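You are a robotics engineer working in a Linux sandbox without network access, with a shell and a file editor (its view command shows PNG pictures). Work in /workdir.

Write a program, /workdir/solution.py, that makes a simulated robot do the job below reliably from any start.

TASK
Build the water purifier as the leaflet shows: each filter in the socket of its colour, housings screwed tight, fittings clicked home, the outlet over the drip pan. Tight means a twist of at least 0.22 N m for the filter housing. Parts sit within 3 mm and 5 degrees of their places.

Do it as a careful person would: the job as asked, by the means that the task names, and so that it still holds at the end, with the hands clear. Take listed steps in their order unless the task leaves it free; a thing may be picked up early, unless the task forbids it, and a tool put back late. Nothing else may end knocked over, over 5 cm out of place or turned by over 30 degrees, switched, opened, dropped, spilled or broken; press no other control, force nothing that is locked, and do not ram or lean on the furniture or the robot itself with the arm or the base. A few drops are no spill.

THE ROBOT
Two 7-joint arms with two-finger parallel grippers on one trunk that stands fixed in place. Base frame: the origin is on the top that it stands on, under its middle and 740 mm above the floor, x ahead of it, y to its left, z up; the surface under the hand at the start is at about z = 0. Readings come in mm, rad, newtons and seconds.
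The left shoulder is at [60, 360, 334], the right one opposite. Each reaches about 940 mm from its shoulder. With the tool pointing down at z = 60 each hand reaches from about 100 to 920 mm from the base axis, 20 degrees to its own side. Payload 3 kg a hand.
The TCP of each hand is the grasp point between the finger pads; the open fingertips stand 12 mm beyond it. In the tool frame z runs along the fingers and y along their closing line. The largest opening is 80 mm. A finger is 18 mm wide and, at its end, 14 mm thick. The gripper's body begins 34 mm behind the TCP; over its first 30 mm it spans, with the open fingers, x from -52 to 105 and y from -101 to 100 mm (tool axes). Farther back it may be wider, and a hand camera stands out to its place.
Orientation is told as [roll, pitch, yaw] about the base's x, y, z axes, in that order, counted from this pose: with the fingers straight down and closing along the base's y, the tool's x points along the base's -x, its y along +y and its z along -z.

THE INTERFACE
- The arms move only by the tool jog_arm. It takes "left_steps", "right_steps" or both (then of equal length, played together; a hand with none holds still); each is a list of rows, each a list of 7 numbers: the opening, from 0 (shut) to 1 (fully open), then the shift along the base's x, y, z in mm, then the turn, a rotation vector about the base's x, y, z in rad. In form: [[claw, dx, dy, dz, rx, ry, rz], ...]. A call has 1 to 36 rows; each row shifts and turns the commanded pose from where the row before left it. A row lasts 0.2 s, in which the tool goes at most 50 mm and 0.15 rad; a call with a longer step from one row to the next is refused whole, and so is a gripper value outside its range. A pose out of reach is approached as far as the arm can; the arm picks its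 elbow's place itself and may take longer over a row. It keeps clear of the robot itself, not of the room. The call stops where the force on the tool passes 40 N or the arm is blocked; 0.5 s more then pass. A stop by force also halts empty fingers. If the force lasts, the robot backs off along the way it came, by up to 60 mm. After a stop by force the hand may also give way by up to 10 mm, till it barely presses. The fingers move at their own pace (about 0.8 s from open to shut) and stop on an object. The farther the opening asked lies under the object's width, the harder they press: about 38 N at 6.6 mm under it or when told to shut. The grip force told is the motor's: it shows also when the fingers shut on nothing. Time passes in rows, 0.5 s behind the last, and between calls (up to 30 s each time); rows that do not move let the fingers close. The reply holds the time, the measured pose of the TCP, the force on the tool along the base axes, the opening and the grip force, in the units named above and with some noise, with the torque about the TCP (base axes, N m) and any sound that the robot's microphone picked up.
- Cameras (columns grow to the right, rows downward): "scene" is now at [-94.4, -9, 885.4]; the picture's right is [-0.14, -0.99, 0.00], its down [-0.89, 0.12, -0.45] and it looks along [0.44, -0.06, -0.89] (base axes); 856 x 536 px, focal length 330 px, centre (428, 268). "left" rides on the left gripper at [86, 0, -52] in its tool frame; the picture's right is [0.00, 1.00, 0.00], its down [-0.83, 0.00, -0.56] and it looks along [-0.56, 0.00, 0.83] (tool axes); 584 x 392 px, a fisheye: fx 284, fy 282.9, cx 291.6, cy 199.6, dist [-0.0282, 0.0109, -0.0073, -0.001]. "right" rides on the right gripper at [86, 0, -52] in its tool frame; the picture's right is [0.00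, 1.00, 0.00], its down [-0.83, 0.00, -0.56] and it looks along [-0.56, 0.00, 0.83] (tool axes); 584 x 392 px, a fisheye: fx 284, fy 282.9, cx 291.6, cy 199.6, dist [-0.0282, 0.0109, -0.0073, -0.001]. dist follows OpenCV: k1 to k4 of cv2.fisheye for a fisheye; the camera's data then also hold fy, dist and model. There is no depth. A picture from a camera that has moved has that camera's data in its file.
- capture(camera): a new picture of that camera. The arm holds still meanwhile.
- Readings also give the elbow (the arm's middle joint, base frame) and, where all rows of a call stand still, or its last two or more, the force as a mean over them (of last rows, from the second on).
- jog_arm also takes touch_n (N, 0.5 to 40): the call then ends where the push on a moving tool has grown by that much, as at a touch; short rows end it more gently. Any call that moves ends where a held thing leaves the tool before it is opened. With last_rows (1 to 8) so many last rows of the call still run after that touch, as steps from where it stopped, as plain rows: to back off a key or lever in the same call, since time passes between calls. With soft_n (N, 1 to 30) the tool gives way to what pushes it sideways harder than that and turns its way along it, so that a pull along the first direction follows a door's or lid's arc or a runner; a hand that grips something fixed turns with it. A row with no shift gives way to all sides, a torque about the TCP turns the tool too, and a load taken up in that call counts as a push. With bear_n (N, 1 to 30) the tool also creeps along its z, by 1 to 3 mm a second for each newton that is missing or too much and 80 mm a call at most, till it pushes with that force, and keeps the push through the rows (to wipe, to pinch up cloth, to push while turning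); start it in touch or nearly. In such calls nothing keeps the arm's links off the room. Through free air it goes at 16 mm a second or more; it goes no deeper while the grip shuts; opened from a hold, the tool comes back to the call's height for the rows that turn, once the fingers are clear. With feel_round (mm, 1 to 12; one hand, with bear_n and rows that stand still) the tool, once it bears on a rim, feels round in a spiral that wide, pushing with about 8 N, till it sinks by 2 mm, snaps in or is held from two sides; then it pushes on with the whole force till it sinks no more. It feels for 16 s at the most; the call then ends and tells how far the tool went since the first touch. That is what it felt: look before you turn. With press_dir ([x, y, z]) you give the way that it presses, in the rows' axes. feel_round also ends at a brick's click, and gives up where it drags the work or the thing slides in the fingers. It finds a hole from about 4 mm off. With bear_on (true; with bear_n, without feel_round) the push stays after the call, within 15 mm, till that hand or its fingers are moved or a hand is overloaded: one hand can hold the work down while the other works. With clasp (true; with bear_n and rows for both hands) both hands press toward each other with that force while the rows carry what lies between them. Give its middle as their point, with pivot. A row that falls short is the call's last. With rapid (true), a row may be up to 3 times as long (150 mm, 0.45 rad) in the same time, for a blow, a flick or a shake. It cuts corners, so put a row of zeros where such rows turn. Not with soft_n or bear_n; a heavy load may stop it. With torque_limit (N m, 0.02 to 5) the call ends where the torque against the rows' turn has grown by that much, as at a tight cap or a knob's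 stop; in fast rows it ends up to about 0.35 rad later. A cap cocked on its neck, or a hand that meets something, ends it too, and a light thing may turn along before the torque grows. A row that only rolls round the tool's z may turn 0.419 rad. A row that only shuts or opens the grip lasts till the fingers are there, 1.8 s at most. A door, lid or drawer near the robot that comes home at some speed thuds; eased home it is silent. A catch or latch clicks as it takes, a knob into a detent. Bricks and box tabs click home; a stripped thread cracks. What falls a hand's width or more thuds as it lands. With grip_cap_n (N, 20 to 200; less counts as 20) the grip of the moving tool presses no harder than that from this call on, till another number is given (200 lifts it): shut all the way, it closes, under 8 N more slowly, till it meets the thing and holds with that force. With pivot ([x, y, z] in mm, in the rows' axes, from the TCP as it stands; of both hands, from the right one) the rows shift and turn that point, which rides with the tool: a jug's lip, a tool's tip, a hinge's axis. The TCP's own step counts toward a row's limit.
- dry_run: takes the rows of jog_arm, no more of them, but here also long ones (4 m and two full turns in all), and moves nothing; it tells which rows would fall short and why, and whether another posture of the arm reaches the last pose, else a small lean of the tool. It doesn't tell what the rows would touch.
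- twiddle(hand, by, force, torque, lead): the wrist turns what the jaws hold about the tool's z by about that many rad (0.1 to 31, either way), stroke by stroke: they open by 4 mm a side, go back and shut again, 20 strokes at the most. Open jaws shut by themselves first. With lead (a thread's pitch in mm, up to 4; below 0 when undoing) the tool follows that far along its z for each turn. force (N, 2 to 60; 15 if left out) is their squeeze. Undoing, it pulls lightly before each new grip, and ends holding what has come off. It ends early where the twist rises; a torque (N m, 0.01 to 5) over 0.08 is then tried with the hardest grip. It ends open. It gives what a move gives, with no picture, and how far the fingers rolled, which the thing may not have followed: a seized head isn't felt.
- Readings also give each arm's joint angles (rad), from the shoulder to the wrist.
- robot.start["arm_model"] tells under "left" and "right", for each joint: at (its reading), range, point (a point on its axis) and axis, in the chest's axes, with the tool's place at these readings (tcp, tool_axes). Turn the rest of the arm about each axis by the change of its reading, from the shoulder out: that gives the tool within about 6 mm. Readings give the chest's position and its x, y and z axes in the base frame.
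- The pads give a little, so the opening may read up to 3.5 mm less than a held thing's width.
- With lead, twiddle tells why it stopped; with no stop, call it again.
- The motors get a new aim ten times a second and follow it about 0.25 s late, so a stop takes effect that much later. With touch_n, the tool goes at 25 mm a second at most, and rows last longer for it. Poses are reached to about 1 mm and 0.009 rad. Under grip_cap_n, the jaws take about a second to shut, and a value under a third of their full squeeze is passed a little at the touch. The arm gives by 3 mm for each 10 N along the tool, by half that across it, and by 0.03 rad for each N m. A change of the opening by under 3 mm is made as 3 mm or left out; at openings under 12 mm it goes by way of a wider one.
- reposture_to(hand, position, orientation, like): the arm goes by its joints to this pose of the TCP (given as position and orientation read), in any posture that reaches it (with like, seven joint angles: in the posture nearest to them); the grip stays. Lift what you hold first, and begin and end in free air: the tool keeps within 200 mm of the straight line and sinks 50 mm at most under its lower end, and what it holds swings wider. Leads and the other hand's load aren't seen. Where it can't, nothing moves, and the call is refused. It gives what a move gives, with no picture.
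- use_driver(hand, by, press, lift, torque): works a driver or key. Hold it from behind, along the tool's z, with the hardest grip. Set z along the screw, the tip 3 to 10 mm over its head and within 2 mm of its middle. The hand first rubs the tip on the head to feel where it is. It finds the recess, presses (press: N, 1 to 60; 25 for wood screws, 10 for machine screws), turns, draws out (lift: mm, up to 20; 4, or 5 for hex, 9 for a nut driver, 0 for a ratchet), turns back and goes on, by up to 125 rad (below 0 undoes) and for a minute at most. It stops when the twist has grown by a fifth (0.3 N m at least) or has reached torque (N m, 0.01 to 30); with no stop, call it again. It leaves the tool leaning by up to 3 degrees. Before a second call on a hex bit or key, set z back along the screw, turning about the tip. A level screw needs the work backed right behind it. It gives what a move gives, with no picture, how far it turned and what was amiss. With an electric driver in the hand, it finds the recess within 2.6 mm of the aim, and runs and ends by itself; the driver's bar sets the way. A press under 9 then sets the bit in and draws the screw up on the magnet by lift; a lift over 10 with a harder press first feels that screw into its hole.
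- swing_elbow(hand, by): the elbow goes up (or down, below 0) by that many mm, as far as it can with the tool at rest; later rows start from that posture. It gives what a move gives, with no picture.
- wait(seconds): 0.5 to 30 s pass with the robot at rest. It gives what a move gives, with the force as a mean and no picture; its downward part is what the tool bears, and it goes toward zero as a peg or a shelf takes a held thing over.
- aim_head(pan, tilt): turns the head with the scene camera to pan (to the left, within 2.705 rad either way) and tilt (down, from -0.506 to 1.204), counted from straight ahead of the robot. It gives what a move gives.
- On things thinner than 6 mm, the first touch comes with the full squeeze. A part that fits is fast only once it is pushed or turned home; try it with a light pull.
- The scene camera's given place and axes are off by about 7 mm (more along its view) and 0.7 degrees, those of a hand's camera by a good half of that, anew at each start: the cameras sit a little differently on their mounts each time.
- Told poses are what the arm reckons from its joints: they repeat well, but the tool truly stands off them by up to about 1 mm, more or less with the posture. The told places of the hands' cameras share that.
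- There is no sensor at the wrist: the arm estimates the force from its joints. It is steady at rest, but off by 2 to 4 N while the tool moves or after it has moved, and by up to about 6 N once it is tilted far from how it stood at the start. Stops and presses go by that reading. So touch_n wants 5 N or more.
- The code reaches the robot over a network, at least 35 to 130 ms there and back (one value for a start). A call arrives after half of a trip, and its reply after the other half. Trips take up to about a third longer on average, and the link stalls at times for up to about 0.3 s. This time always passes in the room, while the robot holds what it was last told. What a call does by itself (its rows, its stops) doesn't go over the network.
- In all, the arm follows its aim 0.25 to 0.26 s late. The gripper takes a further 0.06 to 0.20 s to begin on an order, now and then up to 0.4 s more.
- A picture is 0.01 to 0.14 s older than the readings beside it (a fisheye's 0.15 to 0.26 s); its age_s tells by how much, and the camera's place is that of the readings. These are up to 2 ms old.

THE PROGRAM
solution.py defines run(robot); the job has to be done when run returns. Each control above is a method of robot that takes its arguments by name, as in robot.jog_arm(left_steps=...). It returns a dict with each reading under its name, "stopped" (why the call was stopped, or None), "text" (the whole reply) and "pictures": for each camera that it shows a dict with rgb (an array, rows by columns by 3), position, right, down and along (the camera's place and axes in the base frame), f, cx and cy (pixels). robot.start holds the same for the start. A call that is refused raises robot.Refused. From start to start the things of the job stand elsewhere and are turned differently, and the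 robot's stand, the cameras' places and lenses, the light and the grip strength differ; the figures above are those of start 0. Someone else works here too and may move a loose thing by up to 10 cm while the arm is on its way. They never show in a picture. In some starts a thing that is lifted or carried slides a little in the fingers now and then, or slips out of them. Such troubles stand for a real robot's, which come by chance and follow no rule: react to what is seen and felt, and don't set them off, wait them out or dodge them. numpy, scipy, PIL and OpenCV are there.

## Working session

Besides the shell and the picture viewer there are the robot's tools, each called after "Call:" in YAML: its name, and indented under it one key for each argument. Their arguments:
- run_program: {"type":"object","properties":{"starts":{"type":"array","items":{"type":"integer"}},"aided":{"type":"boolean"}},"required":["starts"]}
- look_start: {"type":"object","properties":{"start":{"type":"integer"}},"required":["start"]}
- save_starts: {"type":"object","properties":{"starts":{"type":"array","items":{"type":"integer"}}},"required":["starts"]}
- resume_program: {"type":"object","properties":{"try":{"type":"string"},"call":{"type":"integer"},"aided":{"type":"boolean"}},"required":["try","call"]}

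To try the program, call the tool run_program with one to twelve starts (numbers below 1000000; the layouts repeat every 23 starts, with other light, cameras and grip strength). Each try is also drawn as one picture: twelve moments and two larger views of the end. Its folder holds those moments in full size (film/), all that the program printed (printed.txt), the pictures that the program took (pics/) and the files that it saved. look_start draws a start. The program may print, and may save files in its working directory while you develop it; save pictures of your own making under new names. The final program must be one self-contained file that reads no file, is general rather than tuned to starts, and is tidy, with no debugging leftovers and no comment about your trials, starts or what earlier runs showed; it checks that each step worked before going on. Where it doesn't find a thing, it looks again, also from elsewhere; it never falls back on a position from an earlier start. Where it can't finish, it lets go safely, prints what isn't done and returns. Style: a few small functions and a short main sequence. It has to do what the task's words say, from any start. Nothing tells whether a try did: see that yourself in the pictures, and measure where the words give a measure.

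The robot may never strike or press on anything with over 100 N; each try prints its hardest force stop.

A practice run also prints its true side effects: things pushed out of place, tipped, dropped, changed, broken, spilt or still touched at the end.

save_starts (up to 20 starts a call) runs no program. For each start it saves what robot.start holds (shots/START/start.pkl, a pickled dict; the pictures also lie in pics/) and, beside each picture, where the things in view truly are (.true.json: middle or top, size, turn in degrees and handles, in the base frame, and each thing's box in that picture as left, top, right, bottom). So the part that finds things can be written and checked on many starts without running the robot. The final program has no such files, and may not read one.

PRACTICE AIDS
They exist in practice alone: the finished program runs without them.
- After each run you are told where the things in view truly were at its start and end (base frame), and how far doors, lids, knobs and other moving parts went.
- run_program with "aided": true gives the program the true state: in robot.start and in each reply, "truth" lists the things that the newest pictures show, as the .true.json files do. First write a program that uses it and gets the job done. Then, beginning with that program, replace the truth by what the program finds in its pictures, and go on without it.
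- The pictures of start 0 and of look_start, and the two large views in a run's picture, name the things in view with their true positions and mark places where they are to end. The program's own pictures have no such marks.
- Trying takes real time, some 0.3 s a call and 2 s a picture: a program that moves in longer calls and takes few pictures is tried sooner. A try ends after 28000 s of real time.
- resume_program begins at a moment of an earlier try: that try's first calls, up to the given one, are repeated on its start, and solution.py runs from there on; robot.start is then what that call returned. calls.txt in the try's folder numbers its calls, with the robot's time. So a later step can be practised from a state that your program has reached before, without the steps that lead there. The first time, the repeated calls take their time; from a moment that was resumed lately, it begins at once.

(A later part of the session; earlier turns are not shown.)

```bash
cd /workdir && cat src/60_fit.py src/70_survey.py src/75_search.py
```

```text
# ---------------------------------------------------------------- fitting shapes to pictures

FLAT = (20, 20, .15, .001, .001, .3)


class Sight:
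    """The edges of a thing that a picture should show, with nothing before them."""

    def __init__(self, view, thing, others=()):
        self.view, self.thing = view, thing
        edges = np.vstack([np.c_[solid.edges, np.full(len(solid.edges), solid.colour)] for solid in thing.shape
                           if solid.colour != WOOD])
        T = inv(view.pose) @ thing.pose
        ray = unit(inv(T)[:3, 3] - edges[:, :3])
        first, second = ((edges[:, k:k + 3] * ray).sum(1) > 0 for k in (6, 9))
        keep = np.flatnonzero((first != second) | (first & second & (edges[:, 12] > 0)))
        whole = len(keep)
        keep = keep[sample(view.open, view.pixels(apply(T, edges[None, keep, :3])), cv2.INTER_NEAREST)[0] > 0]
        framed = len(keep) / whole
        keep = keep[::len(keep) // 900 + 1]
        path = edges[keep, None, :3] + ray[keep, None] * np.geomspace(.8, 110, 28)[:, None]
        clear = distance(thing.shape, np.eye(4), path).min(1, initial=1) > -.25
        bare = clear.sum()
        if len(others) and len(keep):
            path = apply(thing.pose, edges[keep, None, :3] + ray[keep, None] * np.geomspace(3, 330, 30)[:, None])
            before = norm(path - view.pose[:3, 3], axis=-1)
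            room = Clutter(others, reach=0).room(np.concatenate([path, 0 * path[..., :1]], -1))
            clear &= ((room > 0) | (before > np.minimum.accumulate(before, 1))).all(1)
        self.edges, self.outline = edges[keep[clear]], (first != second)[keep[clear]]
        self.inside, self.clear = view.cover([thing], 1), framed * clear.sum() / max(bare, 1)
        self.support = self.seen = self.agreement = 0.

    def measure(self, width):
        """For each edge sample: how far off, in pixels, the picture has it, how surely, and how a shift moves it."""
        T, pixels = inv(self.view.pose) @ self.thing.pose, self.view.pixels
        p = apply(T, self.edges[:, :3])
        uv = pixels(p)
        slope = np.stack([pixels(p + .1 * axis) - uv for axis in np.eye(3)], -1) * 10
        along, outward = (np.einsum('nij,nj->ni', slope, v @ T[:3, :3].T)
                          for v in (self.edges[:, 3:6], self.edges[:, 6:9] + self.edges[:, 9:12]))
        across = unit(along)[:, ::-1] * (1, -1)
        across *= np.where((across * outward).sum(1) < 0, -1, 1)[:, None]
        steps = np.arange(-2 * np.ceil(2.5 * width) - 7, 2 * np.ceil(2.5 * width) + 8) / 2
        lines = uv[:, None] + steps[:, None] * across[:, None]
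        rgb = sum(sample(self.view.rgb, lines + k * unit(along)[:, None], cv2.INTER_CUBIC) for k in (-1, 0, 1)) / 3
        own = np.take_along_axis(likeness(rgb), self.edges[:, 13, None, None].astype(int), -1)[..., 0]
        inner, outer, steps = own[:, :-8], own[:, 8:], steps[4:-4]
        contrast = norm(rgb[:, 5:-3] - rgb[:, 3:-5], axis=-1)
        gate = np.where(self.outline[:, None], .05 + .3 * inner + ramp(inner - outer, 0, .5), .05 + .3 * np.maximum(inner, outer))
        peaks = np.zeros_like(contrast)
        peaks[:, 1:-1] = (contrast[:, 1:-1] >= contrast[:, :-2]) & (contrast[:, 1:-1] > contrast[:, 2:])
        strength = peaks * gate * contrast / (contrast + 12)
        i, k = np.arange(len(p)), (strength * np.exp(-.5 * (steps / width) ** 2)).argmax(1).clip(1, len(steps) - 2)
        a, b, c = (contrast[i, k + j] for j in (-1, 0, 1))
        offsets = steps[k] + np.clip(.25 * (c - a) / np.maximum(2 * b - a - c, 1e-3), -.25, .25)
        length = np.minimum(1, norm(along, axis=1))
        middle = len(steps) // 2
        rim = length * self.outline * (sample(self.inside, (uv + 3 * across)[None], cv2.INTER_NEAREST)[0] == 0)
        self.seen = rim.sum()
        sharp = (np.abs(offsets) < 1) * ramp(b, 4, 12) * inner[:, middle]
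        self.support = rim @ np.maximum(ramp((inner - outer)[:, middle], 0, .5), .7 * sharp) / (self.seen + 1e-9)
        self.agreement = (length * (np.abs(offsets) < 1) * ramp(b, 2, 8)).sum() / length.sum()
        return offsets, strength[i, k] * length, p, np.einsum('ni,nij->nj', across, slope)


def fit(sights, unknowns, widths):
    """Moves the unknowns till the edges lie on those in the pictures, searching ever more narrowly.

    An unknown is a thing, a camera or a view, with its six spreads and the frame they count in (for a thing)."""
    sights = [sight for sight in sights if len(sight.edges) > 8]
    prior = np.concatenate([spreads for _, spreads, _ in unknowns]) ** -2.
    total = np.zeros(len(prior))
    for width in widths if sights else ():
        rows = []
        for sight in sights:
            offsets, weights, p, pull = sight.measure(width)
            J = np.zeros((len(p), len(unknowns), 6))
            for k, (unknown, _, F) in enumerate(unknowns):
                if unknown is sight.thing:
                    T = inv(F) @ sight.view.pose
                    J[:, k] = np.c_[pull @ T[:3, :3].T, np.cross(apply(T, p), pull @ T[:3, :3].T)]
                elif unknown in (sight.view, sight.view.camera):
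                    J[:, k] = -np.c_[pull, np.cross(p, pull)]
            rows.append(np.c_[offsets, weights, J.reshape(len(p), -1)])
        rows, step = np.vstack(rows), np.zeros(len(prior))
        offsets, J = rows[:, 0], rows[:, 2:]
        for scale in (2, 1.2, .8, .6, .5, .5):
            weighted = J.T * rows[:, 1] / (1 + ((offsets - J @ step) / (scale * width)) ** 2) ** 2 / width ** 2
            step = np.linalg.solve(weighted @ J + np.diag(prior), weighted @ offsets - prior * total)
        total += step
        for (unknown, _, F), move in zip(unknowns, step.reshape(-1, 6)):
            if F is None:
                unknown.move(nudge(move))
            else:
                unknown.pose = F @ nudge(move) @ inv(F) @ unknown.pose


def settle(thing, views, others, spreads=FLAT, widths=(5, 4, 3, 2, 1.5, 1, 1), about=None):
    """Fits a thing's pose to the pictures; tells what share of its outline they bear out."""
    others, before = [other for other in others if other is not thing], thing.pose
    for stage in (widths[:-3], widths[-3:]):
        sights = [Sight(view, thing, others) for view in views]
        fit(sights, [(thing, spreads, frame(thing.middle) if about is None else about)], stage)
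    if thing.kind and thing.kind.alike is ALL_ROUND:
        thing.pose = thing.pose @ turn(2, -rotvec(inv(before) @ thing.pose)[2])
    thing.seen = sum(sight.seen for sight in sights)
    return sum(sight.seen * (.75 * sight.support + .25 * sight.agreement) for sight in sights) / (thing.seen + 5)


# ---------------------------------------------------------------- finding things

class Chart:
    """What colours the pictures agree on, in layers over a part of the table."""

    def __init__(self, views, known, low, high, heights=(4, 11, 18, 25.5, 44, 68, 94), cell=4.):
        self.heights, self.cell = np.array(heights, float), cell
        grid = np.meshgrid(self.heights, *(np.arange(a - 25 * cell, b + 25 * cell, cell) for a, b in zip(low, high)), indexing='ij')
        self.points = np.stack(grid[1:] + grid[:1], -1).astype(np.float32)
        points = self.points.reshape(-1, self.points.shape[2], 3)
        votes, total = np.zeros(points.shape[:2] + (8,), np.float32), np.zeros(points.shape[:2], np.float32)
        free = np.zeros_like(total)
        for view in views:
            p = apply(inv(view.pose).astype(np.float32), points)
            uv, colours = view.pixels(p), likeness(cv2.GaussianBlur(view.rgb, (0, 0), .6))
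            usable = sample(view.open & ~view.cover(known), uv, cv2.INTER_NEAREST)
            seen = np.dstack([sample(np.ascontiguousarray(half), uv) for half in (colours[..., :4], colours[..., 4:])])
            weight = usable * (400 / norm(p, axis=-1).clip(300)) ** 4
            votes += seen * weight[..., None]
            total += weight
            free = np.maximum(free, usable * seen[..., WOOD])
        votes /= total[..., None] + .02
        votes[..., WOOD] = np.where(total < .02, .5, (votes[..., WOOD] + free) / 2)
        self.votes = votes.reshape(self.points.shape[:3] + (8,))
        inner = ((self.points[0, ..., :2] > low) & (self.points[0, ..., :2] < high)).all(-1)
        bare = np.minimum(self.votes[0, ..., WOOD], 1.1 - self.votes[-1, ..., WHITE])
        self.cells = np.flatnonzero(inner & (cv2.erode(bare, np.ones((round(60 / cell),) * 2)) < .6))

    def probes(self, shape, pose, reach):
        """Points within a shape and round it, with the colours that they should have and their weights."""
        span = np.arange(-reach, reach, self.cell / 2)
        points = np.stack(np.meshgrid(span, span, np.r_[1.5, self.heights], indexing='ij'), -1)
        gaps = np.array([solid.distance(apply(inv(pose), points)) for solid in shape])
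        gap, colour = gaps.min(0), np.array([solid.colour for solid in shape])[gaps.argmin(0)]
        around = (gap.min(2, keepdims=True) > self.cell) & (gap < 2.5 * self.cell) & (points[..., 2] > 2)
        groups = [(gap < .5) & (colour == c) & (points[..., 2] > 2) for c in np.unique(colour) if c != WOOD]
        groups = [(points[g], colour[g]) for g in groups if g.any()] + [(points[around], colour[around] * WOOD)]
        picks = [np.random.default_rng(0).permutation(len(c))[:70] for _, c in groups]
        shares = np.array([len(c) for _, c in groups[:-1]]) ** .3
        weights = np.concatenate([np.full(len(k), w / len(k)) for k, w in zip(picks, [*shares / shares.sum(), 1])])
        return *(np.concatenate([group[i][k] for group, k in zip(groups, picks)]) for i in (0, 1)), weights

    def matches(self, shape, pose, reach, yaws, count):
        """The poses on the table that fit a shape best, with their scores; pose has it resting about the origin."""
        points, colours, weights = self.probes(shape, pose, reach)
        _, rows, columns, _ = self.votes.shape
        layers = np.abs(points[:, 2:] - self.heights).argmin(1) * rows * columns
        scores = []
        for yaw in yaws:
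            steps = np.round(points @ rot(2, yaw)[:2].T / self.cell).astype(int) @ (columns, 1)
            scores.append(self.votes.take(self.cells[:, None] * 8 + (layers + steps) * 8 + colours, mode='clip') @ weights - 1)
        scores, places, found = np.array(scores), self.points[0].reshape(-1, 3)[self.cells] * (1, 1, 0), []
        while len(found) < count and scores.size and scores.max() > .1:
            i, k = np.unravel_index(scores.argmax(), scores.shape)
            found.append((scores[i, k], frame(places[k], rot(2, yaws[i])) @ pose))
            scores[np.ix_(np.cos(yaws - yaws[i]) > .5, norm(places - places[k], axis=1) < 25)] = 0
        return found


def upright(pose):
    return pose[2, 2] > .9


def centred(kind, rest):
    return shift(*-apply(rest, kind.middle[None])[0, :2]) @ rest


def candidates(chart, kind, rest, count):
    pose, turns = centred(kind, rest), len(kind.alike) if upright(rest) else 1
    reach = norm(apply(pose, kind.balls[:, :3])[:, :2], axis=1).max()
    return chart.matches(kind.shape, pose, reach + 12, np.arange(0, 2 * np.pi / turns, 7 / reach if turns < 3 else 7), count)


def overlaps(thing, others):
    balls = carry(thing.pose, thing.kind.balls) * (1, 1, 1, 0)
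    return any(distance(other.shape, other.pose, balls[:, :3]).min() < -2 or other.kind and norm(other.middle - thing.middle) < 24
               for other in others if norm(other.middle - thing.middle) < 350)


def nearest_views(views, point, count):
    """The views that show a point best: from close by, well within the picture and not behind the robot."""
    def flaw(view):
        spots = point + 25 * np.r_[np.eye(3)[:2], -np.eye(3)[:2], np.zeros((1, 3))]
        shown = sample(view.open, view.project(spots)[None], cv2.INTER_NEAREST).mean()
        return norm(view.pose[:3, 3] - point) / (shown + .01)
    return sorted(views, key=flaw)[:count]


def recognise(views, known, lost, low, high):
    """Gives the lost parts the poses at which the pictures show such parts, where they do."""
    chart, known = Chart(views, known, low, high), list(known)
    for kind in PLAINEST_FIRST:
        wanted, offers = [part for part in lost if part.kind is kind], []
        for rest in kind.rests if wanted else ():
            matches = [(score, Thing(kind.shape, pose, 0, kind)) for score, pose in candidates(chart, kind, rest, 16)]
            for score, guess in [match for match in matches if not overlaps(match[1], known)][:2 * len(wanted) + 2]:
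                if sum(merit > score + .9 for merit, _, _ in offers) < len(wanted):
                    support = settle(guess, nearest_views(views, guess.middle, 3), known, widths=(3, 2, 2, 1.5, 1, 1))
                    offers.append((score + support, support, guess))
        for merit, support, guess in sorted(offers, key=lambda offer: -offer[0]):
            taken = wanted and support > .5 and not overlaps(guess, known)
            OFFERS.append((guess, merit - support, support, bool(taken)))
            if taken:
                known.append(wanted.pop())
                known[-1].pose = guess.pose


# ---------------------------------------------------------------- looking round

TABLE = np.array([850, 1400])


def find_table(view):
    """The middle of the table top, where a rectangle of its size covers the most wood."""
    x, y = np.meshgrid(np.arange(-250, 1000, 5.), np.arange(-1400, 1400, 5.), indexing='ij')
    uv = view.project(np.stack([x, y, 0 * x], -1))
    r, g, b = np.moveaxis(sample(view.rgb, uv), -1, 0)
    votes = sample(view.open, uv, cv2.INTER_NEAREST) * (((r > 1.3 * g) & (g > 1.2 * b)) - .3)
    score = cv2.boxFilter(votes, -1, TABLE[::-1] // 5, borderType=cv2.BORDER_CONSTANT)
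    best = score > score.max() - .002
    return np.array([x[best].mean(), y[best].mean(), 0])


def walls(middle):
    """Bounds behind the table and at both its ends."""
    x, y = TABLE / 2
    shape = [box(WHITE, low, high, step=5000) for low, high in (
        ((x + 20, -2000, -700), (x + 300, 2000, 1500)), ((-1500, y + 20, -700), (1500, y + 300, 1500)),
        ((-1500, -y - 400, -700), (1500, -y - 150, 1500)))]
    return Thing(shape, frame(middle), 15)


def look_from(cell, tools, sides=MIRROR):
    """Takes a hand to the easiest of these poses, the other one out of its way, and takes a picture."""
    choices = []
    for arm in cell.arms:
        if arm.side in sides:
            costs, q = rate(arm.side, arm.clutter(), tools, arm.in_hand(), hover=0)
            costs += .15 * ((q - arm.joints) ** 2).sum(1)
            choices.append((costs.min(), q[costs.argmin()], arm))
    cost, q, arm = min(choices, key=lambda choice: choice[0])
    if np.isfinite(cost):
        cell.use(arm, q)
        return cell.look(arm.side)


@contextlib.contextmanager
def unknown_space(cell, shape):
    """Keeps the arms out of a space in which unseen things may stand."""
    cell.bounds.append(thing := Thing(shape, np.eye(4), 10))
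    try:
        yield
    finally:
        cell.bounds.remove(thing)


def unknown_table(cell):
    return unknown_space(cell, [box(WOOD, (-100, -1200, 0), (900, 1200, 110), step=5000),
                                box(WOOD, (560, -1200, 0), (900, 1200, 290), step=5000)])


def get_ready(cell):
    """Parks the arms and finds the table."""
    for arm in cell.arms:
        x, y, z = arm.tool[:3, 3]
        arm.jog(shift(min(0, 560 - x), 0, max(0, 450 - z)) @ arm.tool, step=40)
    with unknown_table(cell):
        for arm in cell.arms:
            arm.travel(PARKED)
    cell.call('aim_head', pan=0, tilt=1.15)
    cell.middle = find_table(cell.look('scene'))
    cell.bounds.append(walls(cell.middle))


def survey(cell, scatter=0):
    """Pictures of the whole table from above; with scatter, from other places each time."""
    views, random = [], np.random.default_rng()
    for k, y in enumerate(np.linspace(-560, 560, 5)):
        for x in (-190, 130)[::(-1) ** k]:
            spot = cell.middle + (x, y, 0) + random.uniform(-scatter, scatter, 3) * (1, 1, 0)
            views.append(look_from(cell, viewpoints(spot, 440, [0, .2, -.2]), ['left' if spot[1] > 0 else 'right']))
    return [view for view in views if view]


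def base_matches(cell, views, yaws, count):
    chart = Chart(views, cell.fixtures, cell.middle[:2] - TABLE / 2, cell.middle[:2] + TABLE / 2, (20, 38, 56), 8.)
    return chart.matches(BASE, np.eye(4), 215, yaws, count)


def find_base(cell, views):
    matches = base_matches(cell, views, np.arange(0, 2 * np.pi, .05), 1)
    if not matches or matches[0][0] < .45:
        raise Trouble('the purifier base is not to be seen')
    cell.move_base(matches[0][1])


def circle_base(cell):
    """Pictures of the base from several sides, with either hand."""
    views = []
    for arm in sorted(cell.arms, key=lambda arm: -norm(arm.joints - PARKED)):
        for k, spins in enumerate(np.array([[8, 7, 6, 5], [2, 3, 1, 4], [22, 21, 23, 20], [16, 17, 18, 19]])):
            tools = viewpoints(cell.base.middle + (0, 0, TOP), (270, 230)[k % 2], (0, .25, .5))
            views.append(look_from(cell, tools.reshape(24, -1, 4, 4)[spins].reshape(-1, 4, 4), [arm.side]))
    return [view for view in views if view]


def calibrate(cell, views):
    """Fits the base's pose and the hand cameras' seats on their mounts to pictures of the base."""
    base = cell.base
    for widths, slack in (((7, 6, 5, 4, 3), .01), ((3, 2, 2, 1.5), .1), ((1.5, 1, 1), .1)):
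        unknowns = [(base, (20, 20, .1, .0005, .0005, .1), frame(base.middle))]
        unknowns += [(cell.cameras[side], (4, 4, 6, .008, .008, .008), None) for side in MIRROR]
        unknowns += [(view, np.repeat([slack, slack / 1000], 3), None) for view in views]
        fit(sights := [Sight(view, base, cell.fixtures) for view in views], unknowns, widths)
    log('base', p6(cell.base.pose), [p6(cell.cameras[side].mount) for side in MIRROR], np.round([sight.support for sight in sights], 2))
    if np.percentile([sight.support for sight in sights], 25) < .4:
        raise Trouble('the pictures do not agree on the place of the base')


def find_leaflet(cell, views):
    chart = Chart(views, cell.things(), cell.middle[:2] + (0, -400), cell.middle[:2] + (380, 400), (6, 20), 10.)
    matches = chart.matches(LEAFLET, np.eye(4), 250, np.arange(-.5, .5, .03) - QUARTER, 6)
    guesses = [Thing(LEAFLET, pose, 6) for _, pose in matches]
    support = [settle(guess, nearest_views(views, guess.middle, 4), cell.things(), widths=(10, 8, 6, 4, 3, 2, 1.5))
               for guess in guesses]
    log('leaflet', np.round(support, 2))
    if max(support, default=0) < .4:
        raise Trouble('the leaflet is not to be seen')
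    cell.leaflet.pose = guesses[np.argmax(support)].pose


def filter_seats(cell, views):
    """For each filter, the seat of the socket that has its colour."""
    rims = (cell.base.pose @ np.array(SEATS)[:, None] @ ALL_ROUND @ shift(20.8, 0, RIM - TOP))[..., :3, 3]
    looks = sum((likeness(sample(view.rgb, view.project(rims))) * sample(view.open, view.project(rims))[..., None]).mean(1)
                for view in views)
    colours = [colour for _, colour in SOCKETS.values()]
    log('sockets', (looks[:, colours] / len(views)).round(2).tolist())
    return [SEATS[k] for k in max(itertools.permutations(range(4)), key=lambda order: looks[order, colours].sum())]


def take_stock(cell, scatter):
    """Finds the base, the leaflet and the parts; returns the seats of the filters."""
    cell.base.pose = cell.leaflet.pose = None
    for camera in cell.cameras.values():
        camera.mount = np.eye(4)
    with unknown_table(cell):
        views = survey(cell, scatter)
        find_base(cell, views)
        close = circle_base(cell)
    calibrate(cell, close + nearest_views(views, cell.base.middle, 6))
    find_leaflet(cell, views + close)
    recognise(views + close, cell.things(), cell.parts, cell.middle[:2] - TABLE / 2 + 20, cell.middle[:2] + TABLE / 2 - 20)
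    save(cell, 'survey.pkl')
    return filter_seats(cell, close)


def look_round(cell):
    """Takes stock of the table, again from other places if need be; returns the seats of the filters."""
    get_ready(cell)
    for scatter in (0, 60):
        with contextlib.suppress(Trouble):
            return take_stock(cell, scatter)
    return take_stock(cell, 60)


# ---------------------------------------------------------------- looking again

WIDE = (8, 6, 4, 3, 2, 1.5, 1)


def look_at(cell, point, count=3):
    """Pictures of a place from several sides."""
    tools = viewpoints(point, 300, (0, .25, .5)).reshape(count, -1, 4, 4)
    return [view for view in (look_from(cell, group) for group in tools) if view]


def has_left(cell, part, views):
    """Whether pictures that show a part's place well fail to show the part there."""
    sights = [Sight(view, part, cell.things(part)) for view in views]
    shown = [sight.view for sight in sights if sight.clear > .6]
    if not shown:
        return False
    guess = Thing(part.shape, part.pose, 0, part.kind)
    support = settle(guess, shown, cell.things(part), widths=(3, 2, 1.5, 1, 1))
    if support < .55: log('    left?', part.kind.name, part.middle, '%.2f' % support, [round(s.clear, 2) for s in sights], off(cell, part))
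    return support < .35 or norm(guess.middle - part.middle) > 8


def search(cell, spot):
    """Finds the loose parts that have left their places: first round a spot, then all over the table."""
    low, high = cell.middle[:2] - TABLE / 2 + 20, cell.middle[:2] + TABLE / 2 - 20
    for reach in (190, 2000):
        with unknown_space(cell, [lathe(WOOD, [(min(reach, 140), 0), (min(reach, 140), 105)], frame(spot))]):
            views = look_at(cell, spot) if reach < 200 else survey(cell, 60)
        for part in cell.loose():
            if part.pose is not None and norm(part.middle - spot) < reach and has_left(cell, part, views):
                part.pose = None
        lost = [part for part in cell.parts if part.pose is None]
        if lost:
            recognise(views, cell.things(), lost, np.maximum(low, spot[:2] - reach), np.minimum(high, spot[:2] + reach))
        log('  search', reach, [(part.kind.name, None if part.pose is None else p6(part.pose).round()) for part in lost])
        if all(part.pose is not None for part in lost):
            return


def sight_base(cell, views, pose):
    """The base as pictures show it near a pose, and what share of its outline they bear out."""
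    guess = Thing(BASE, pose, 0)
    others = [Thing(part.shape, pose @ inv(cell.base.pose) @ part.pose, 2) for part in cell.parts if part.seat is not None]
    others += cell.fixtures + [part for part in cell.loose() if part.pose is not None]
    return guess, settle(guess, views, others, (6, 6, .15, .001, .001, .03), WIDE)


def refind_base(cell):
    """Measures the base's pose anew, since it may slide or be moved; returns the pictures."""
    views, before = look_at(cell, cell.base.middle + (0, 0, TOP)), cell.base.pose
    guess, support = sight_base(cell, views, before)
    if support < .5:
        yaws = np.arctan2(before[1, 0], before[0, 0]) + np.arange(-.8, .8, .04)
        poses = [before] + [pose for _, pose in base_matches(cell, views, yaws, 4)]
        guess, support = max((sight_base(cell, views, pose) for pose in poses), key=lambda pair: pair[1])
    log('    refind base %.2f' % support, p6(inv(before) @ guess.pose))
    if support < .4:
        raise Trouble('the purifier base is not to be seen')
    cell.move_base(guess.pose)
    log('    ', base_off(cell, 0))
    return views


def base_stays(cell, views):
    guess, support = sight_base(cell, views, cell.base.pose)
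    corners = np.array([(-150, 0, TOP), (150, 0, TOP)])
    log('    base %.2f' % support, p6(inv(cell.base.pose) @ guess.pose)[[0, 1, 5]], base_off(cell, 0))
    return support > .5 and norm(apply(guess.pose, corners) - apply(cell.base.pose, corners), axis=1).max() < 1.6
```

```bash
cd /workdir && cat src/80_choose.py src/85_handle.py src/88_seat.py
```

```text
# ---------------------------------------------------------------- choosing grasps

DETOUR = 9


class Holds:
    """For each arm and grasp, the cheapest of several poses at which to hold a part, with its cost and posture.

    Askew, the wide open hand comes down at an angle to the part, which the fingers then turn into line."""

    def __init__(self, cell, kind, poses, things, hover=HOVER, play=PLAY, askew=False):
        self.hover, self.openings = hover, np.minimum(80, kind.widths + play)
        poses = poses[:, None] + 0 * kind.grasps
        if askew:
            pivots = frame((poses @ kind.grasps)[..., :3, 3])
            poses = np.concatenate([pivots @ turn(2, angle) @ inv(pivots) @ poses for angle in (-.5, -.3, .3, .5)])
        tools = (poses @ kind.grasps).reshape(-1, 4, 4)
        hands = np.tile([hand_balls(opening) for opening in self.openings], (len(poses), 1, 1))
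        costs, q = zip(*(rate(arm.side, arm.clutter(things), tools, hands, hover) for arm in cell.arms))
        costs = np.reshape(costs + 2 * (1 + tools[:, 2, 2]) + 3 * askew, (2, len(poses), -1))
        best, grasps = costs.argmin(1), np.arange(len(kind.grasps))
        self.costs, self.poses = costs.min(1), poses[best, grasps]
        self.q = np.reshape(q, (2, len(poses), -1, 7))[[[0], [1]], best, grasps]


def pickups(cell, part, extra=()):
    """The holds for taking a part up from where it rests; in a tight spot, with more poses, a shorter way and less play."""
    kind, things = part.kind, [*cell.things(part), Thing(part.shape, part.pose, 1), *extra]
    finer = turn(2, np.arange(72) * np.pi / 36) if len(kind.alike) > 2 else kind.alike
    ways, found = [(kind.alike, HOVER), (finer, 45, 9)], []
    for turns, *way in ways + [(kind.alike, 45, 80, True)] * (kind is not JUMPER and not upright(part.pose)):
        found.append(Holds(cell, kind, part.pose @ turns, things, *way))
        for hold in part.failed:
            found[-1].costs[hold] += 3
        if found[-1].costs.min() < DETOUR:
            break
    return min(found, key=lambda holds: holds.costs.min())


def towers(cell):
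    """The housings as they will stand on the base."""
    return [Thing(HOUSING.shape, cell.base.pose @ seat @ shift(z=8), 2) for seat in SEATS]


def free_spots(cell, part, count=4):
    """Places on the table with much room round them."""
    spots = np.array([*itertools.product(range(220, 561, 20), cell.middle[1] + np.arange(-600, 601, 20), [15.])])
    room = np.min([distance(thing.shape, thing.pose, spots) for thing in cell.things(part) + cell.bounds[1:]], 0)
    merit = np.where(room > 45, np.minimum(room, 150) - norm(spots[:, :2] - (380, 0), axis=1) / 12, -np.inf)
    found = []
    while len(found) < count and np.isfinite(merit.max()):
        found.append(spots[merit.argmax()] * (1, 1, 0))
        merit[norm(spots - found[-1], axis=1) < 150] = -np.inf
    return found


def stopovers(cell, part):
    """Where a part can be set down for a new grasp: the holds for setting it down and for taking it up again."""
    kind, things, found = part.kind, cell.things(part) + towers(cell), []
    for spot, rest in itertools.product(free_spots(cell, part), kind.rests):
        for yaw in ALL_ROUND[:24 // len(kind.alike) if upright(rest) else 24:3]:
            poses = frame(spot) @ yaw @ centred(kind, rest) @ kind.alike
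            if Clutter(things).room(carry(poses[0], kind.balls)).min() > 3.9:
                up = down = Holds(cell, kind, poses, things)
                if upright(rest) and len(kind.leans) > 1:
                    down = Holds(cell, kind, (poses[:, None] @ kind.leans).reshape(-1, 4, 4), things)
                down.costs += 0 if upright(rest) else 1
                found.append((down, up))
    return found


def choose(cell, part, start, home=None):
    """Given the costs of the holds at its start: the hold for a part, and the holds at home or at a stopover."""
    onward = home.costs if home else np.zeros_like(start)
    goals, ways = [home], onward[None]
    if np.isfinite(start).any() and not (home and (start + onward).min() < DETOUR):
        stops = stopovers(cell, part)
        goals += [down for down, _ in stops]
        for _ in range(2):
            ways = np.array([onward] + [down.costs + DETOUR + (up.costs + ways.min(0)).min() for down, up in stops])
    total = start + ways
    total[0] += 0 if home else np.inf
    log('  plan', part.kind.name, 'direct %.1f best %.1f' % (total[0].min(), total.min()))
    if np.isinf(total.min()):
        raise Blocked(f'no way to move the {part.kind.name}', part)
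    goal, *hold = np.unravel_index(total.argmin(), total.shape)
    return tuple(hold), goals[goal]


# ---------------------------------------------------------------- handling parts

def hover_over(arm, tool, q, height):
    arm.cell.use(arm, follow(arm.side, q, shift(z=height) @ tool)[0])


def approach(cell, tools, opening, hover, part, extra=lambda q: 0):
    """Brings the hand that is best placed for it over one of these poses at a part; returns the arm and that pose."""
    rated = [rate(arm.side, arm.clutter(cell.things(part)), tools, hand_balls(opening), hover) for arm in cell.arms]
    side = np.argmin([np.minimum(costs, 5).mean() + .2 * (arm is not cell.active) for arm, (costs, _) in zip(cell.arms, rated)])
    arm, (costs, q) = cell.arms[side], rated[side]
    if np.isinf(costs.min()):
        raise Blocked(f'no hand can reach the {part.kind.name}', part)
    k = np.argmin(costs + extra(q))
    arm.grip(opening, grip_cap_n=200)
    hover_over(arm, tools[k], q[k], hover)
    return arm, tools[k]


def check_neighbours(cell, view, point, *but):
    for part in cell.loose():
        if part in cell.things(*but) and norm(part.middle - point) < 200 and has_left(cell, part, [view]):
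            part.pose = None
            raise Trouble(f'the {part.kind.name} has been moved')


def sight_part(cell, part, view):
    """Measures a part's pose anew from close by; tells how that differs from the pose that was planned for."""
    before, reverse = part.pose, frame(part.middle) @ HALF_TURN[1] @ frame(-part.middle)
    guesses = [Thing(part.shape, pose, 0, part.kind) for pose in [before] + [reverse @ before] * (not upright(before))]
    support = [settle(guess, [view], cell.things(part), widths=WIDE) - .08 * k for k, guess in enumerate(guesses)]
    if max(support) > .4:
        part.pose = guesses[np.argmax(support)].pose
    log('  sight', part.kind.name, np.round(support, 2), (part.pose - before)[:3, 3], off(cell, part))
    if max(support) <= .4 or norm(part.pose[:3, 3] - before[:3, 3]) > 8:
        raise Trouble(f'the {part.kind.name} is not where it was')
    return part.pose @ inv(before)


def take(cell, part, hold, start):
    """Looks at a part from above, grips it and lifts it; returns the arm."""
    arm, kind = cell.arms[hold[0]], part.kind
    grasp, width = kind.grasps[hold[1]], kind.widths[hold[1]]
    log('  take', kind.name, arm.side, 't%.0f' % cell.reading['time'], 'grasp', hold[1], 'w', width, 'lean %.0f' % np.degrees(np.arccos(-(start.poses[hold] @ grasp)[2, 2])), 'hover', start.hover, 'open', start.openings[hold[1]])
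    part.failed.append(hold)
    arm.grip(start.openings[hold[1]])
    hover_over(arm, start.poses[hold] @ grasp, start.q[hold], start.hover)
    view = cell.look(arm.side)
    pose = sight_part(cell, part, view) @ start.poses[hold]
    check_neighbours(cell, view, part.middle, part)
    arm.reach(shift(z=min(start.hover, 27 + part.middle[2] * 2 - (pose @ grasp)[2, 3])) @ pose @ grasp)
    arm.go(pose @ grasp, touch_n=8)
    arm.reach(pose @ grasp)
    arm.grip(0, grip_cap_n=kind.squeeze)
    log('    gap', arm.gap, arm.read('finger_force'), p6(inv(pose @ grasp) @ arm.tool))
    if not max(width - 4, 1) < arm.gap < width + 2.5:
        raise Trouble(f'the fingers did not close on the {kind.name}')
    arm.load, arm.held, arm.hold = part, inv(arm.tool) @ pose, hold
    if kind is GASKET:
        arm.held = inv(grasp)
    arm.jog(shift(z=start.hover) @ arm.tool, step=25)
    part.failed.clear()
    return arm


def watch_load(arm, view):
    """Follows a load that has slid in the fingers, as far as the picture tells that from its blur."""
    part = arm.load
    part.pose = arm.tool @ arm.held
    guess = Thing(part.shape, part.pose, 0, part.kind)
    support = settle(guess, [view], [], (4, .3, 4, .012, .1, .05), (10, 7, 5, 3, 2, 1.5, 1), arm.tool)
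    change = inv(part.pose) @ guess.pose
    change = np.r_[change[:3, 3], rotvec(change)]
    plain = np.abs(change) > np.r_[part.kind.blur * np.array([1, 1, 2]), .09, .09, .03]
    log('    held %.2f' % support, p6(nudge(change)), plain * 1, 'fit', off(arm.cell, guess), 'pick', off(arm.cell, part))
    if support > .35:
        arm.held = arm.held @ nudge(change * plain)


def withdraw(arm):
    """Takes the hand off its work by the way that leaves most room."""
    back, up = -arm.tool[:3, 2], np.array([0, 0, 1.])
    ways = np.array([60 * up, 45 * up + 25 * back, 20 * up + 50 * back, 60 * back])
    paths = frame(ways[:, None] * np.linspace(.1, 1, 10)[:, None]) @ arm.tool
    room = arm.clutter(now=True).room(carry(paths, hand_balls(arm.gap))).min(-1)
    reached = follow(arm.side, np.tile(arm.joints, (len(ways), 1)), paths[:, -1])[1]
    arm.jog(paths[np.argmax(np.minimum(room, 1.5).sum(1) + 5 * reached + ways[:, 2] / 200), -1], step=15)


def let_go(arm, pose):
    """Opens the fingers, leaving the load at a pose, and withdraws."""
    part, arm.load, part.pose = arm.load, None, pose
    arm.grip(min(80, part.kind.widths[arm.hold[1]] + PLAY))
    withdraw(arm)


def lower(arm, goal, step=3):
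    """Lowers the load toward a pose till it touches, and a little farther if it does not."""
    arm.jog(shift(z=-6) @ goal @ inv(arm.held), step=step, touch_n=6)


def set_down(arm, stop):
    """Sets the load down at a stopover and looks where it has come to rest."""
    cell, part, goal = arm.cell, arm.load, stop.poses[arm.hold]
    hover_over(arm, goal @ inv(arm.held), stop.q[arm.hold], stop.hover)
    arm.reach(shift(z=25) @ goal @ inv(arm.held))
    view = cell.look(arm.side)
    watch_load(arm, view)
    check_neighbours(cell, view, goal[:3, 3])
    arm.go(shift(z=15) @ goal @ inv(arm.held))
    lower(arm, goal)
    say(arm, 'down', goal)
    let_go(arm, frame(goal[:3, 3], rot(2, np.arctan2(goal[1, 0], goal[0, 0]))) if upright(goal) else goal)
    sight_part(cell, part, cell.look(arm.side))


def shelve(cell, part):
    """Moves a part to a free spot."""
    start = pickups(cell, part)
    hold, stop = choose(cell, part, start.costs)
    set_down(take(cell, part, hold, start), stop)


# ---------------------------------------------------------------- putting parts in

TIGHT = .55
TAPS = frame(1.4 * ALL_ROUND[[0, 12, 4, 16, 8, 20], :3, 0])


def height(arm, goal):
    return (arm.tool @ arm.held - goal)[2, 3]


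def slip_on(arm, goal, slack):
    """Lowers a gasket round its socket till the fingertips all but meet the rim."""
    for z in (2.5, -1.2):
        arm.reach(shift(z=z) @ goal @ inv(arm.held))
        say(arm, 'slip', goal)


def free_gasket(cell, gasket):
    """Presses on the high side of a gasket that is wedged on its socket, and draws it out over the rim."""
    high = frame((cell.base.pose @ gasket.seat)[:3, 3], rot(2, np.arctan2(*-gasket.pose[1::-1, 2])))
    arm, tool = approach(cell, high @ shift(27, 0, 54) @ HALF_TURN @ DOWN, 0, 30, gasket)
    arm.reach(tool)
    arm.jog(shift(z=-22) @ tool, step=2, touch_n=6)
    arm.play(np.outer([0] * 2 + [.85] * 8 + [0] * 4, np.r_[high[:3, 0], 0, 0, 0]), bear_n=10)
    arm.jog(shift(z=70) @ arm.tool)


def tap(arm, goal):
    lower(arm, goal)
    say(arm, 'touch', goal)
    arm.press(9)
    say(arm, 'bear', goal)


def slide_in(arm, goal, slack):
    """Lowers a part into its seat; where it stops on a rim, tries a little to each side and then feels round."""
    tap(arm, goal)
    for aside in [*TAPS, np.eye(4)]:
        if height(arm, goal) > slack:
            arm.jog(shift(z=5) @ arm.tool)
            say(arm, 'up', goal)
            arm.jog(shift(z=height(arm, goal)) @ aside @ goal @ inv(arm.held))
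            tap(arm, aside @ goal)
    if height(arm, goal) > slack:
        arm.press(10, feel_round=4)
        say(arm, 'feel', goal)
        arm.press(9)
        say(arm, 'bear', goal)
    if not -9 < height(arm, goal) < slack + 1.5:
        raise Trouble(f'the {arm.load.kind.name} does not go into its seat')


def push_in(arm, goal, slack):
    """Pushes a filter into its socket till it sinks no more."""
    slide_in(arm, goal, slack)
    for force in (18, 22, 22, 25, 25):
        before = height(arm, goal)
        arm.press(force)
        say(arm, 'push', goal)
        if force > 18 and before - height(arm, goal) < .5:
            break
    if height(arm, goal) > slack / 2:
        raise Trouble(f'the {arm.load.kind.name} does not go home')


def click_in(arm, goal, slack):
    """Pushes a fitting onto its pegs, harder and harder, till it is heard to click."""
    arm.cell.heard = ''
    slide_in(arm, goal, slack)
    arm.grip(0, grip_cap_n=200)
    for push in (lambda: arm.press(22), lambda: arm.press(28), lambda: arm.press(30, feel_round=2),
                 lambda: arm.jog(shift(z=-4) @ arm.tool, step=.5)):
        if 'snap' not in arm.cell.heard:
            push()
            say(arm, 'push', goal)
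    if 'snap' not in arm.cell.heard:
        raise Trouble(f'the {arm.load.kind.name} does not click')


def screw_tight(cell, step):
    """Grips a housing's cap from above and turns it down its thread till the twist rises."""
    housing = step.part
    arm, tool = approach(cell, housing.pose @ ALL_ROUND @ grasp(0, 0, 94), 72, 45, housing, lambda q: .5 * (q[:, 6] + .8) ** 2)
    arm.reach(shift(z=25) @ tool)
    arm.go(tool, touch_n=8)
    for _ in range(3):
        reply = cell.call('twiddle', hand=arm.side, by=10, force=30, torque=TIGHT, lead=4)
        step.rolled += float(re.search(r'fingers rolled: (\S+)', reply['text'])[1])
        step.tight = step.rolled > 14 and 'twist' in (reply['stopped'] or '')
        housing.seat = step.seat @ shift(z=step.stop * max(0, 1 - step.rolled / 15))
        housing.pose = cell.base.pose @ housing.seat
        log('    rolled %.1f' % step.rolled, 't%.0f' % reply['time'], (arm.tool - tool)[:3, 3])
        if step.tight or step.rolled > 19:
            break
    arm.jog(shift(z=50) @ arm.tool)
    if not step.tight:
        raise Trouble('the housing does not screw tight')


def sight_seat(arm, view, goal):
    """Corrects a pose on the base by where the picture shows the sockets and pegs round it."""
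    cell, near = arm.cell, goal[:3, 3]
    whole, support = sight_base(cell, [view], cell.base.pose)
    log('    whole %.2f n%d' % (support, whole.seen), (whole.pose @ inv(cell.base.pose) @ goal - goal)[:2, 3], base_off(cell, near))
    if whole.seen > 20 and (support < .33 or norm(whole.pose @ inv(cell.base.pose) @ goal - goal) > 6):
        raise Trouble('the base has been moved')
    shape = [solid for solid in BASE[1:] if norm((cell.base.pose @ solid.at)[:3, 3] - near) < 125]
    guesses = [Thing(shape, shift(*start) @ cell.base.pose, 0) for start in ((0, 0), (3, 0), (-3, 0), (0, 3), (0, -3))]
    support = [settle(guess, [view], cell.things(cell.base) + [arm.load], (3, 3, .3, .001, .001, .005),
                      (12, 9, 6, 4, 3, 2, 1.5, 1), frame(near)) for guess in guesses]
    seen = guesses[np.argmax(support)].pose @ inv(cell.base.pose) @ goal
    log('    close %.2f' % max(support), (seen - goal)[:3, 3])
    return seen if max(support) > .4 and norm((seen - goal)[:3, 3]) < 3 else goal


def sits(cell, part, views):
    """Whether pictures show a part in its seat. A gasket that hangs on the socket's rim is given that pose."""
    guess, others = Thing(part.shape, cell.base.pose @ part.seat, 0, part.kind), cell.things(part)
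    support = settle(guess, views, others, (1.5, 1.5, 1, .02, .02, .02), (4, 3, 2, 1.5, 1, 1))
    log('    sits %.2f' % support, p6(inv(cell.base.pose @ part.seat) @ guess.pose))
    part.pose = cell.base.pose @ part.seat
    if part.kind is not GASKET:
        return support > .33
    hung = [Thing(part.shape, part.pose @ T @ shift(3.5, 0, 16.5) @ turn(1, .42), 0, GASKET) for T in ALL_ROUND[::3]]
    hangs = [settle(guess, views, others, (2, 2, 2, .1, .1, .1), (7, 5, 4, 3, 2, 1.5, 1)) for guess in hung]
    log('    hangs %.2f' % max(hangs))
    if max(hangs) > max(.45, support + .1):
        part.pose = hung[np.argmax(hangs)].pose
        return False
    return support > .45
```

```bash
cd /workdir && cat src/90_build.py; cat dev.py xp.py pt.py lg.sh t40.py
```

```text
# ---------------------------------------------------------------- building

class Step:
    """A part's seat on the base and how it is put in. Counted up from the seat: entry is where the part meets the
    base, stop where the hand lets go of it, and slack how much higher it may seem to be once it has gone in."""

    def __init__(self, name, kind, seat, put_in, entry, stop=0., slack=5.):
        self.name, self.kind, self.seat, self.put_in = name, kind, seat, put_in
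        self.entry, self.stop, self.slack = entry, stop, slack
        self.part, self.rolled, self.tight = None, 0., kind is not HOUSING


def leaflet_steps(sockets):
    """The steps in the leaflet's order, given the seat of each filter."""
    return ([Step(f'gasket {k}', GASKET, seat, slip_on, 22, 20.5) for k, seat in enumerate(SEATS, 1)]
            + [Step(kind.name, kind, seat, push_in, 22, slack=14) for kind, seat in zip(FILTERS, sockets)]
            + [Step(f'housing {k}', HOUSING, seat @ shift(z=8), slide_in, 88, 10, 2.5) for k, seat in enumerate(SEATS, 1)]
            + [Step(f'jumper {k}', JUMPER, seat, click_in, 9) for k, seat in enumerate(JUMPER_SEATS, 1)]
            + [Step('gauge', GAUGE, GAUGE_SEAT, click_in, 9), Step('knob', KNOB, KNOB_SEAT, click_in, 9),
               Step('drip pan', PAN, PAN_SEAT, slide_in, 5, slack=2), Step('drip grid', GRID, PAN_SEAT @ shift(z=4), slide_in, 14, 3),
               Step('outlet', OUTLET, OUTLET_SEAT @ turn(2, -.018), click_in, 9)])


def make_room(cell, step):
    """Before a tall part goes in, moves the parts away that it would wall in."""
    for part in cell.loose() if step.kind in (*FILTERS, HOUSING) else ():
        if part in cell.things() and part.kind not in FILTERS and norm(part.middle - (cell.base.pose @ step.seat)[:3, 3]) < 220:
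            if pickups(cell, part, towers(cell)).costs.min() > pickups(cell, part).costs.min() + 2.5:
                log('  walled in', part.kind.name, part.middle)
                shelve(cell, part)


def fetch(cell, step):
    """Brings a part over its seat, by way of stopovers where it needs a new grasp; returns the arm and the pose."""
    kind, parts = step.kind, [part for part in cell.loose(step.kind) if part.pose is not None]
    parts = [part for part in parts if part.pose[2, 3] > TOP] or parts
    if not parts:
        raise Trouble(f'no {kind.name} is to be seen')
    for _ in range(4):
        seats = cell.base.pose @ step.seat @ shift(z=step.stop) @ kind.alike
        home = Holds(cell, kind, seats, cell.things(*parts[:len(parts) == 1]), step.entry - step.stop + 45)
        if kind is GASKET:
            home.costs[:, kind.grasps[:, 2, 2] > -.99] = np.inf
        part, start = min(((part, pickups(cell, part)) for part in parts),
                          key=lambda pair: min((pair[1].costs + home.costs).min(), pair[1].costs.min() + 2 * DETOUR))
        hold, goal = choose(cell, part, start.costs, home)
        arm, parts = take(cell, part, hold, start), [part]
        if goal is home:
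            hover_over(arm, home.poses[hold] @ inv(arm.held), home.q[hold], home.hover)
            return arm, home.poses[hold]
        set_down(arm, goal)
    raise Trouble(f'no good grasp of the {kind.name}')


def place(cell, step):
    """Fetches a part, lines it up with its seat by a picture of both, and puts it in."""
    arm, goal = fetch(cell, step)
    over = shift(z=step.entry - step.stop)
    arm.reach(shift(z=12) @ over @ goal @ inv(arm.held))
    view = cell.look(arm.side)
    watch_load(arm, view)
    goal = sight_seat(arm, view, goal)
    arm.reach(shift(z=5) @ over @ goal @ inv(arm.held))
    step.put_in(arm, goal, step.slack)
    step.part, arm.load.seat = arm.load, step.seat @ shift(z=0 if step.tight else step.stop)
    step.part.doubt = 2
    let_go(arm, cell.base.pose @ step.part.seat)


def confirm(cell, step):
    """Looks whether the part sits and the base has stayed: from where the hand is, and if need be from all round."""
    part = step.part
    for pushes_left in (2, 1, 0):
        views = [cell.look(cell.active.side)]
        if base_stays(cell, views) and sits(cell, part, views) or sits(cell, part, refind_base(cell)):
            return truth_at(cell, part.seat, 12)
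        if not (pushes_left and part.kind is GASKET and part.pose[2, 3] > TOP + 5):
            break
        free_gasket(cell, part)
    part.seat, step.part = None, None
    raise Trouble(f'the {part.kind.name} does not sit in its place')


def install(cell, step):
    if step.part is None:
        make_room(cell, step)
        place(cell, step)
    if not step.tight:
        screw_tight(cell, step)
    confirm(cell, step)


def unblock(cell, part):
    """Moves the neighbour that is most in the way of a part."""
    def hindrance(other):
        pose, other.pose = other.pose, None
        cost, other.pose = pickups(cell, part).costs.min(), pose
        return cost
    near = [other for other in cell.loose() if other in cell.things(part) and norm(other.middle - part.middle) < 260]
    near = [other for other in near if np.isfinite(pickups(cell, other).costs).any()]
    if near:
        shelve(cell, min(near, key=lambda other: (hindrance(other), norm(other.middle - part.middle))))


def free_hand(arm):
    """Takes a hand off its work, and sets down what it holds."""
    if not arm.load:
        arm.grip(min(80, max(arm.opening, arm.gap + PLAY)))
        return withdraw(arm)
    arm.jog(shift(z=max(30, 130 - (arm.tool @ arm.held)[2, 3] + 30 * (arm.load.kind is HOUSING))) @ arm.tool)
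    start = np.full((2, len(arm.load.kind.grasps)), np.inf)
    start[arm.hold] = 0
    set_down(arm, choose(arm.cell, arm.load, start)[1])


def recover(cell, trouble):
    if isinstance(trouble, Blocked) and not cell.active.load:
        return unblock(cell, trouble.part)
    spot = cell.active.tool[:3, 3] * (1, 1, 0)
    free_hand(cell.active)
    refind_base(cell)
    search(cell, spot)


def carry_out(cell, step):
    """Does a step; after trouble it gets its bearings and tries again, several times."""
    trouble = None
    for _ in range(9):
        try:
            if trouble:
                recover(cell, trouble)
            log('STEP', step.name, 't%.0f' % cell.reading['time'])
            return install(cell, step)
        except Trouble as caught:
            trouble = caught
            log('!!', caught, 't%.0f' % cell.reading['time'])
    raise trouble


def give_up(arm):
    """Empties a hand: at a free spot if it can, else by lowering its load till that rests."""
    with contextlib.suppress(Trouble):
        free_hand(arm)
    if arm.load:
        with contextlib.suppress(Trouble):
            arm.jog(shift(z=-arm.tool[2, 3]) @ arm.tool, touch_n=6)
            let_go(arm, arm.tool @ arm.held)


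def run(robot):
    cell, steps = Cell(robot), leaflet_steps(SEATS)
    try:
        steps = leaflet_steps(look_round(cell))
        if any(part.pose is None for part in cell.parts):
            search(cell, cell.base.middle)
        while steps:
            carry_out(cell, steps[0])
            save(cell)
            steps.pop(0)
    except (Trouble, robot.Refused) as trouble:
        print(f'Stopped because {trouble}. Not done: {", ".join(step.name for step in steps)}.')
        give_up(cell.active)
    for arm in cell.arms:
        with contextlib.suppress(Trouble):
            arm.travel(PARKED)
import glob
for _f in sorted(glob.glob('/workdir/src/*.py')): exec(compile(open(_f).read(),_f,'exec'))
import pickle
from PIL import Image
np.set_printoptions(precision=2,suppress=True,linewidth=200)
import dev
from dev import *
rng=np.random.default_rng()
def resume(robot,run='025'):
    S=os.getcwd().split('start')[-1]
    cell=Cell(robot); load(cell,f'/workdir/runs/{run}_start{S}/survey.pkl')
    for arm in cell.arms:
        x,y,z=arm.tool[:3,3]; arm.jog(shift(min(0,560-x),0,max(0,450-z))@arm.tool,step=40)
    for arm in cell.arms: arm.travel(PARKED)
    return cell
def over(cell,tools,opening,things,hover=45):
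    rated=[rate(a.side,a.clutter(things),tools,hand_balls(opening),hover) for a in cell.arms]
    s=np.argmin([c.min()+.5*(a is not cell.active) for a,(c,_) in zip(cell.arms,rated)]); arm,(c,q)=cell.arms[s],rated[s]; k=c.argmin()
    if np.isinf(c[k]): raise Trouble('no way')
    arm.grip(opening); hover_over(arm,tools[k],q[k],hover); return arm,tools[k],k
def state(cell,part,tag):
    v=[cell.look(cell.active.side)]; ok=sits(cell,part,v); log('  STATE',tag,ok,'tilt %.0f'%np.degrees(np.arccos(part.pose[2,2].clip(-1,1)))); truth_at(cell,part.seat,20); return ok
def ring_in_tool(arm):
    t=min((t for t in TRUTH if t['name']=='gasket'),key=lambda t:norm(t['centre']-arm.tool[:3,3]))
    return apply(inv(arm.tool),np.array([t['centre']],float))[0].round(1),t['tilt']
from dv import *
def at(d, times):
    """views nearest before the given times"""
    s=pickle.load(open(d+'/state.pkl','rb')); cams={n:Camera() for n in('left','right','scene')}
    for n,(m,w) in s['cams'].items(): cams[n].mount,cams[n].woods=m,w
    F=sorted(glob.glob(d+'/p[0-9]*.pkl'))
    idx=d+'/times.json'
    if not os.path.exists(idx): json.dump([pickle.load(open(f,'rb'))['reading']['time'] for f in F],open(idx,'w'))
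    T=np.array(json.load(open(idx))); V=[]
    for t in times:
        k=np.flatnonzero(T<=t+.6)[-1]; r=pickle.load(open(F[k],'rb'))
        v=View(r['reply']['pictures'][r['name']],cams[r['name']],r['balls']); v.r=r; v.name=r['name']; v.truth=r['reply'].get('truth'); v.k=k+1; v.t=T[k]
        if v.name!='scene': v.tool=frame(r['reading'][v.name+'_position'],Rotation.from_euler('xyz',r['reading'][v.name+'_orientation']).as_matrix())@DOWN
        V.append(v)
    return V,s
def show(V,cols=3,crop=None,scale=1):
    ims=[]
    for v in V:
        im=u8(v.rgb,1.2)
        if crop: im=im[crop[1]:crop[3],crop[0]:crop[2]]
        im=cv2.resize(im,None,fx=scale,fy=scale,interpolation=cv2.INTER_CUBIC if scale>1 else cv2.INTER_AREA).copy()
        cv2.putText(im,'%d t%.0f'%(v.k,v.t),(4,14),0,.5,(255,255,0),1); ims.append(im)
    tile(ims,cols)

def shots(d, sel=None):
    """views with the state that the program had when it took them"""
    for k,f in enumerate(sorted(glob.glob(d+'/p[0-9]*.pkl')),1):
        if sel is not None and not callable(sel) and k not in sel: continue
        r=pickle.load(open(f,'rb'))
        if callable(sel) and not sel(r): continue
        cam=Camera(); cam.mount,cam.woods=r['cams'][r['name']]
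        v=View(r['reply']['pictures'][r['name']],cam,r['balls']); v.r=r; v.name=r['name']; v.truth=r['reply'].get('truth'); v.k=k; v.t=r['reading']['time']; v.tag=' '.join(r['tag'])
        if v.name!='scene': v.tool=frame(r['reading'][v.name+'_position'],Rotation.from_euler('xyz',r['reading'][v.name+'_orientation']).as_matrix())@DOWN
        v.parts=[Thing(kd.shape,p,3,kd) for kd,(p,_) in zip(KIT,r['parts'])]
        for p,(_,seat) in zip(v.parts,r['parts']): p.seat=seat
        v.base=Thing(BASE,r['base'],1.5); v.load=None
        if v.name in r['loads']: i,v.held,v.hold=r['loads'][v.name]; v.load=v.parts[i]; v.load.pose=v.tool@v.held
        yield v
#!/bin/bash
# compact log view
grep -v "^refused\|  plan " $1/log.txt | sed -E 's/  +/ /g; s/\[ /[/g; s/ \]/]/g; s/stopped in row [0-9]+ \([a-z]+ hand\): the force on the tool changed.*/TOUCH/; s/ M \[[^]]*\]//; s/ None \[\]//; s/([0-9]\.[0-9])[0-9]/\1/g' | cut -c1-${2:-170}
from pt import *
import sys
d=sys.argv[1]; t0,t1=map(float,sys.argv[2:4]); n=int(sys.argv[4])
V=list(shots(d,lambda r:t0<=r['reading']['time']<=t1))[:n]; print([(v.k,round(v.t)) for v in V]); show(V,3,scale=.8)
```

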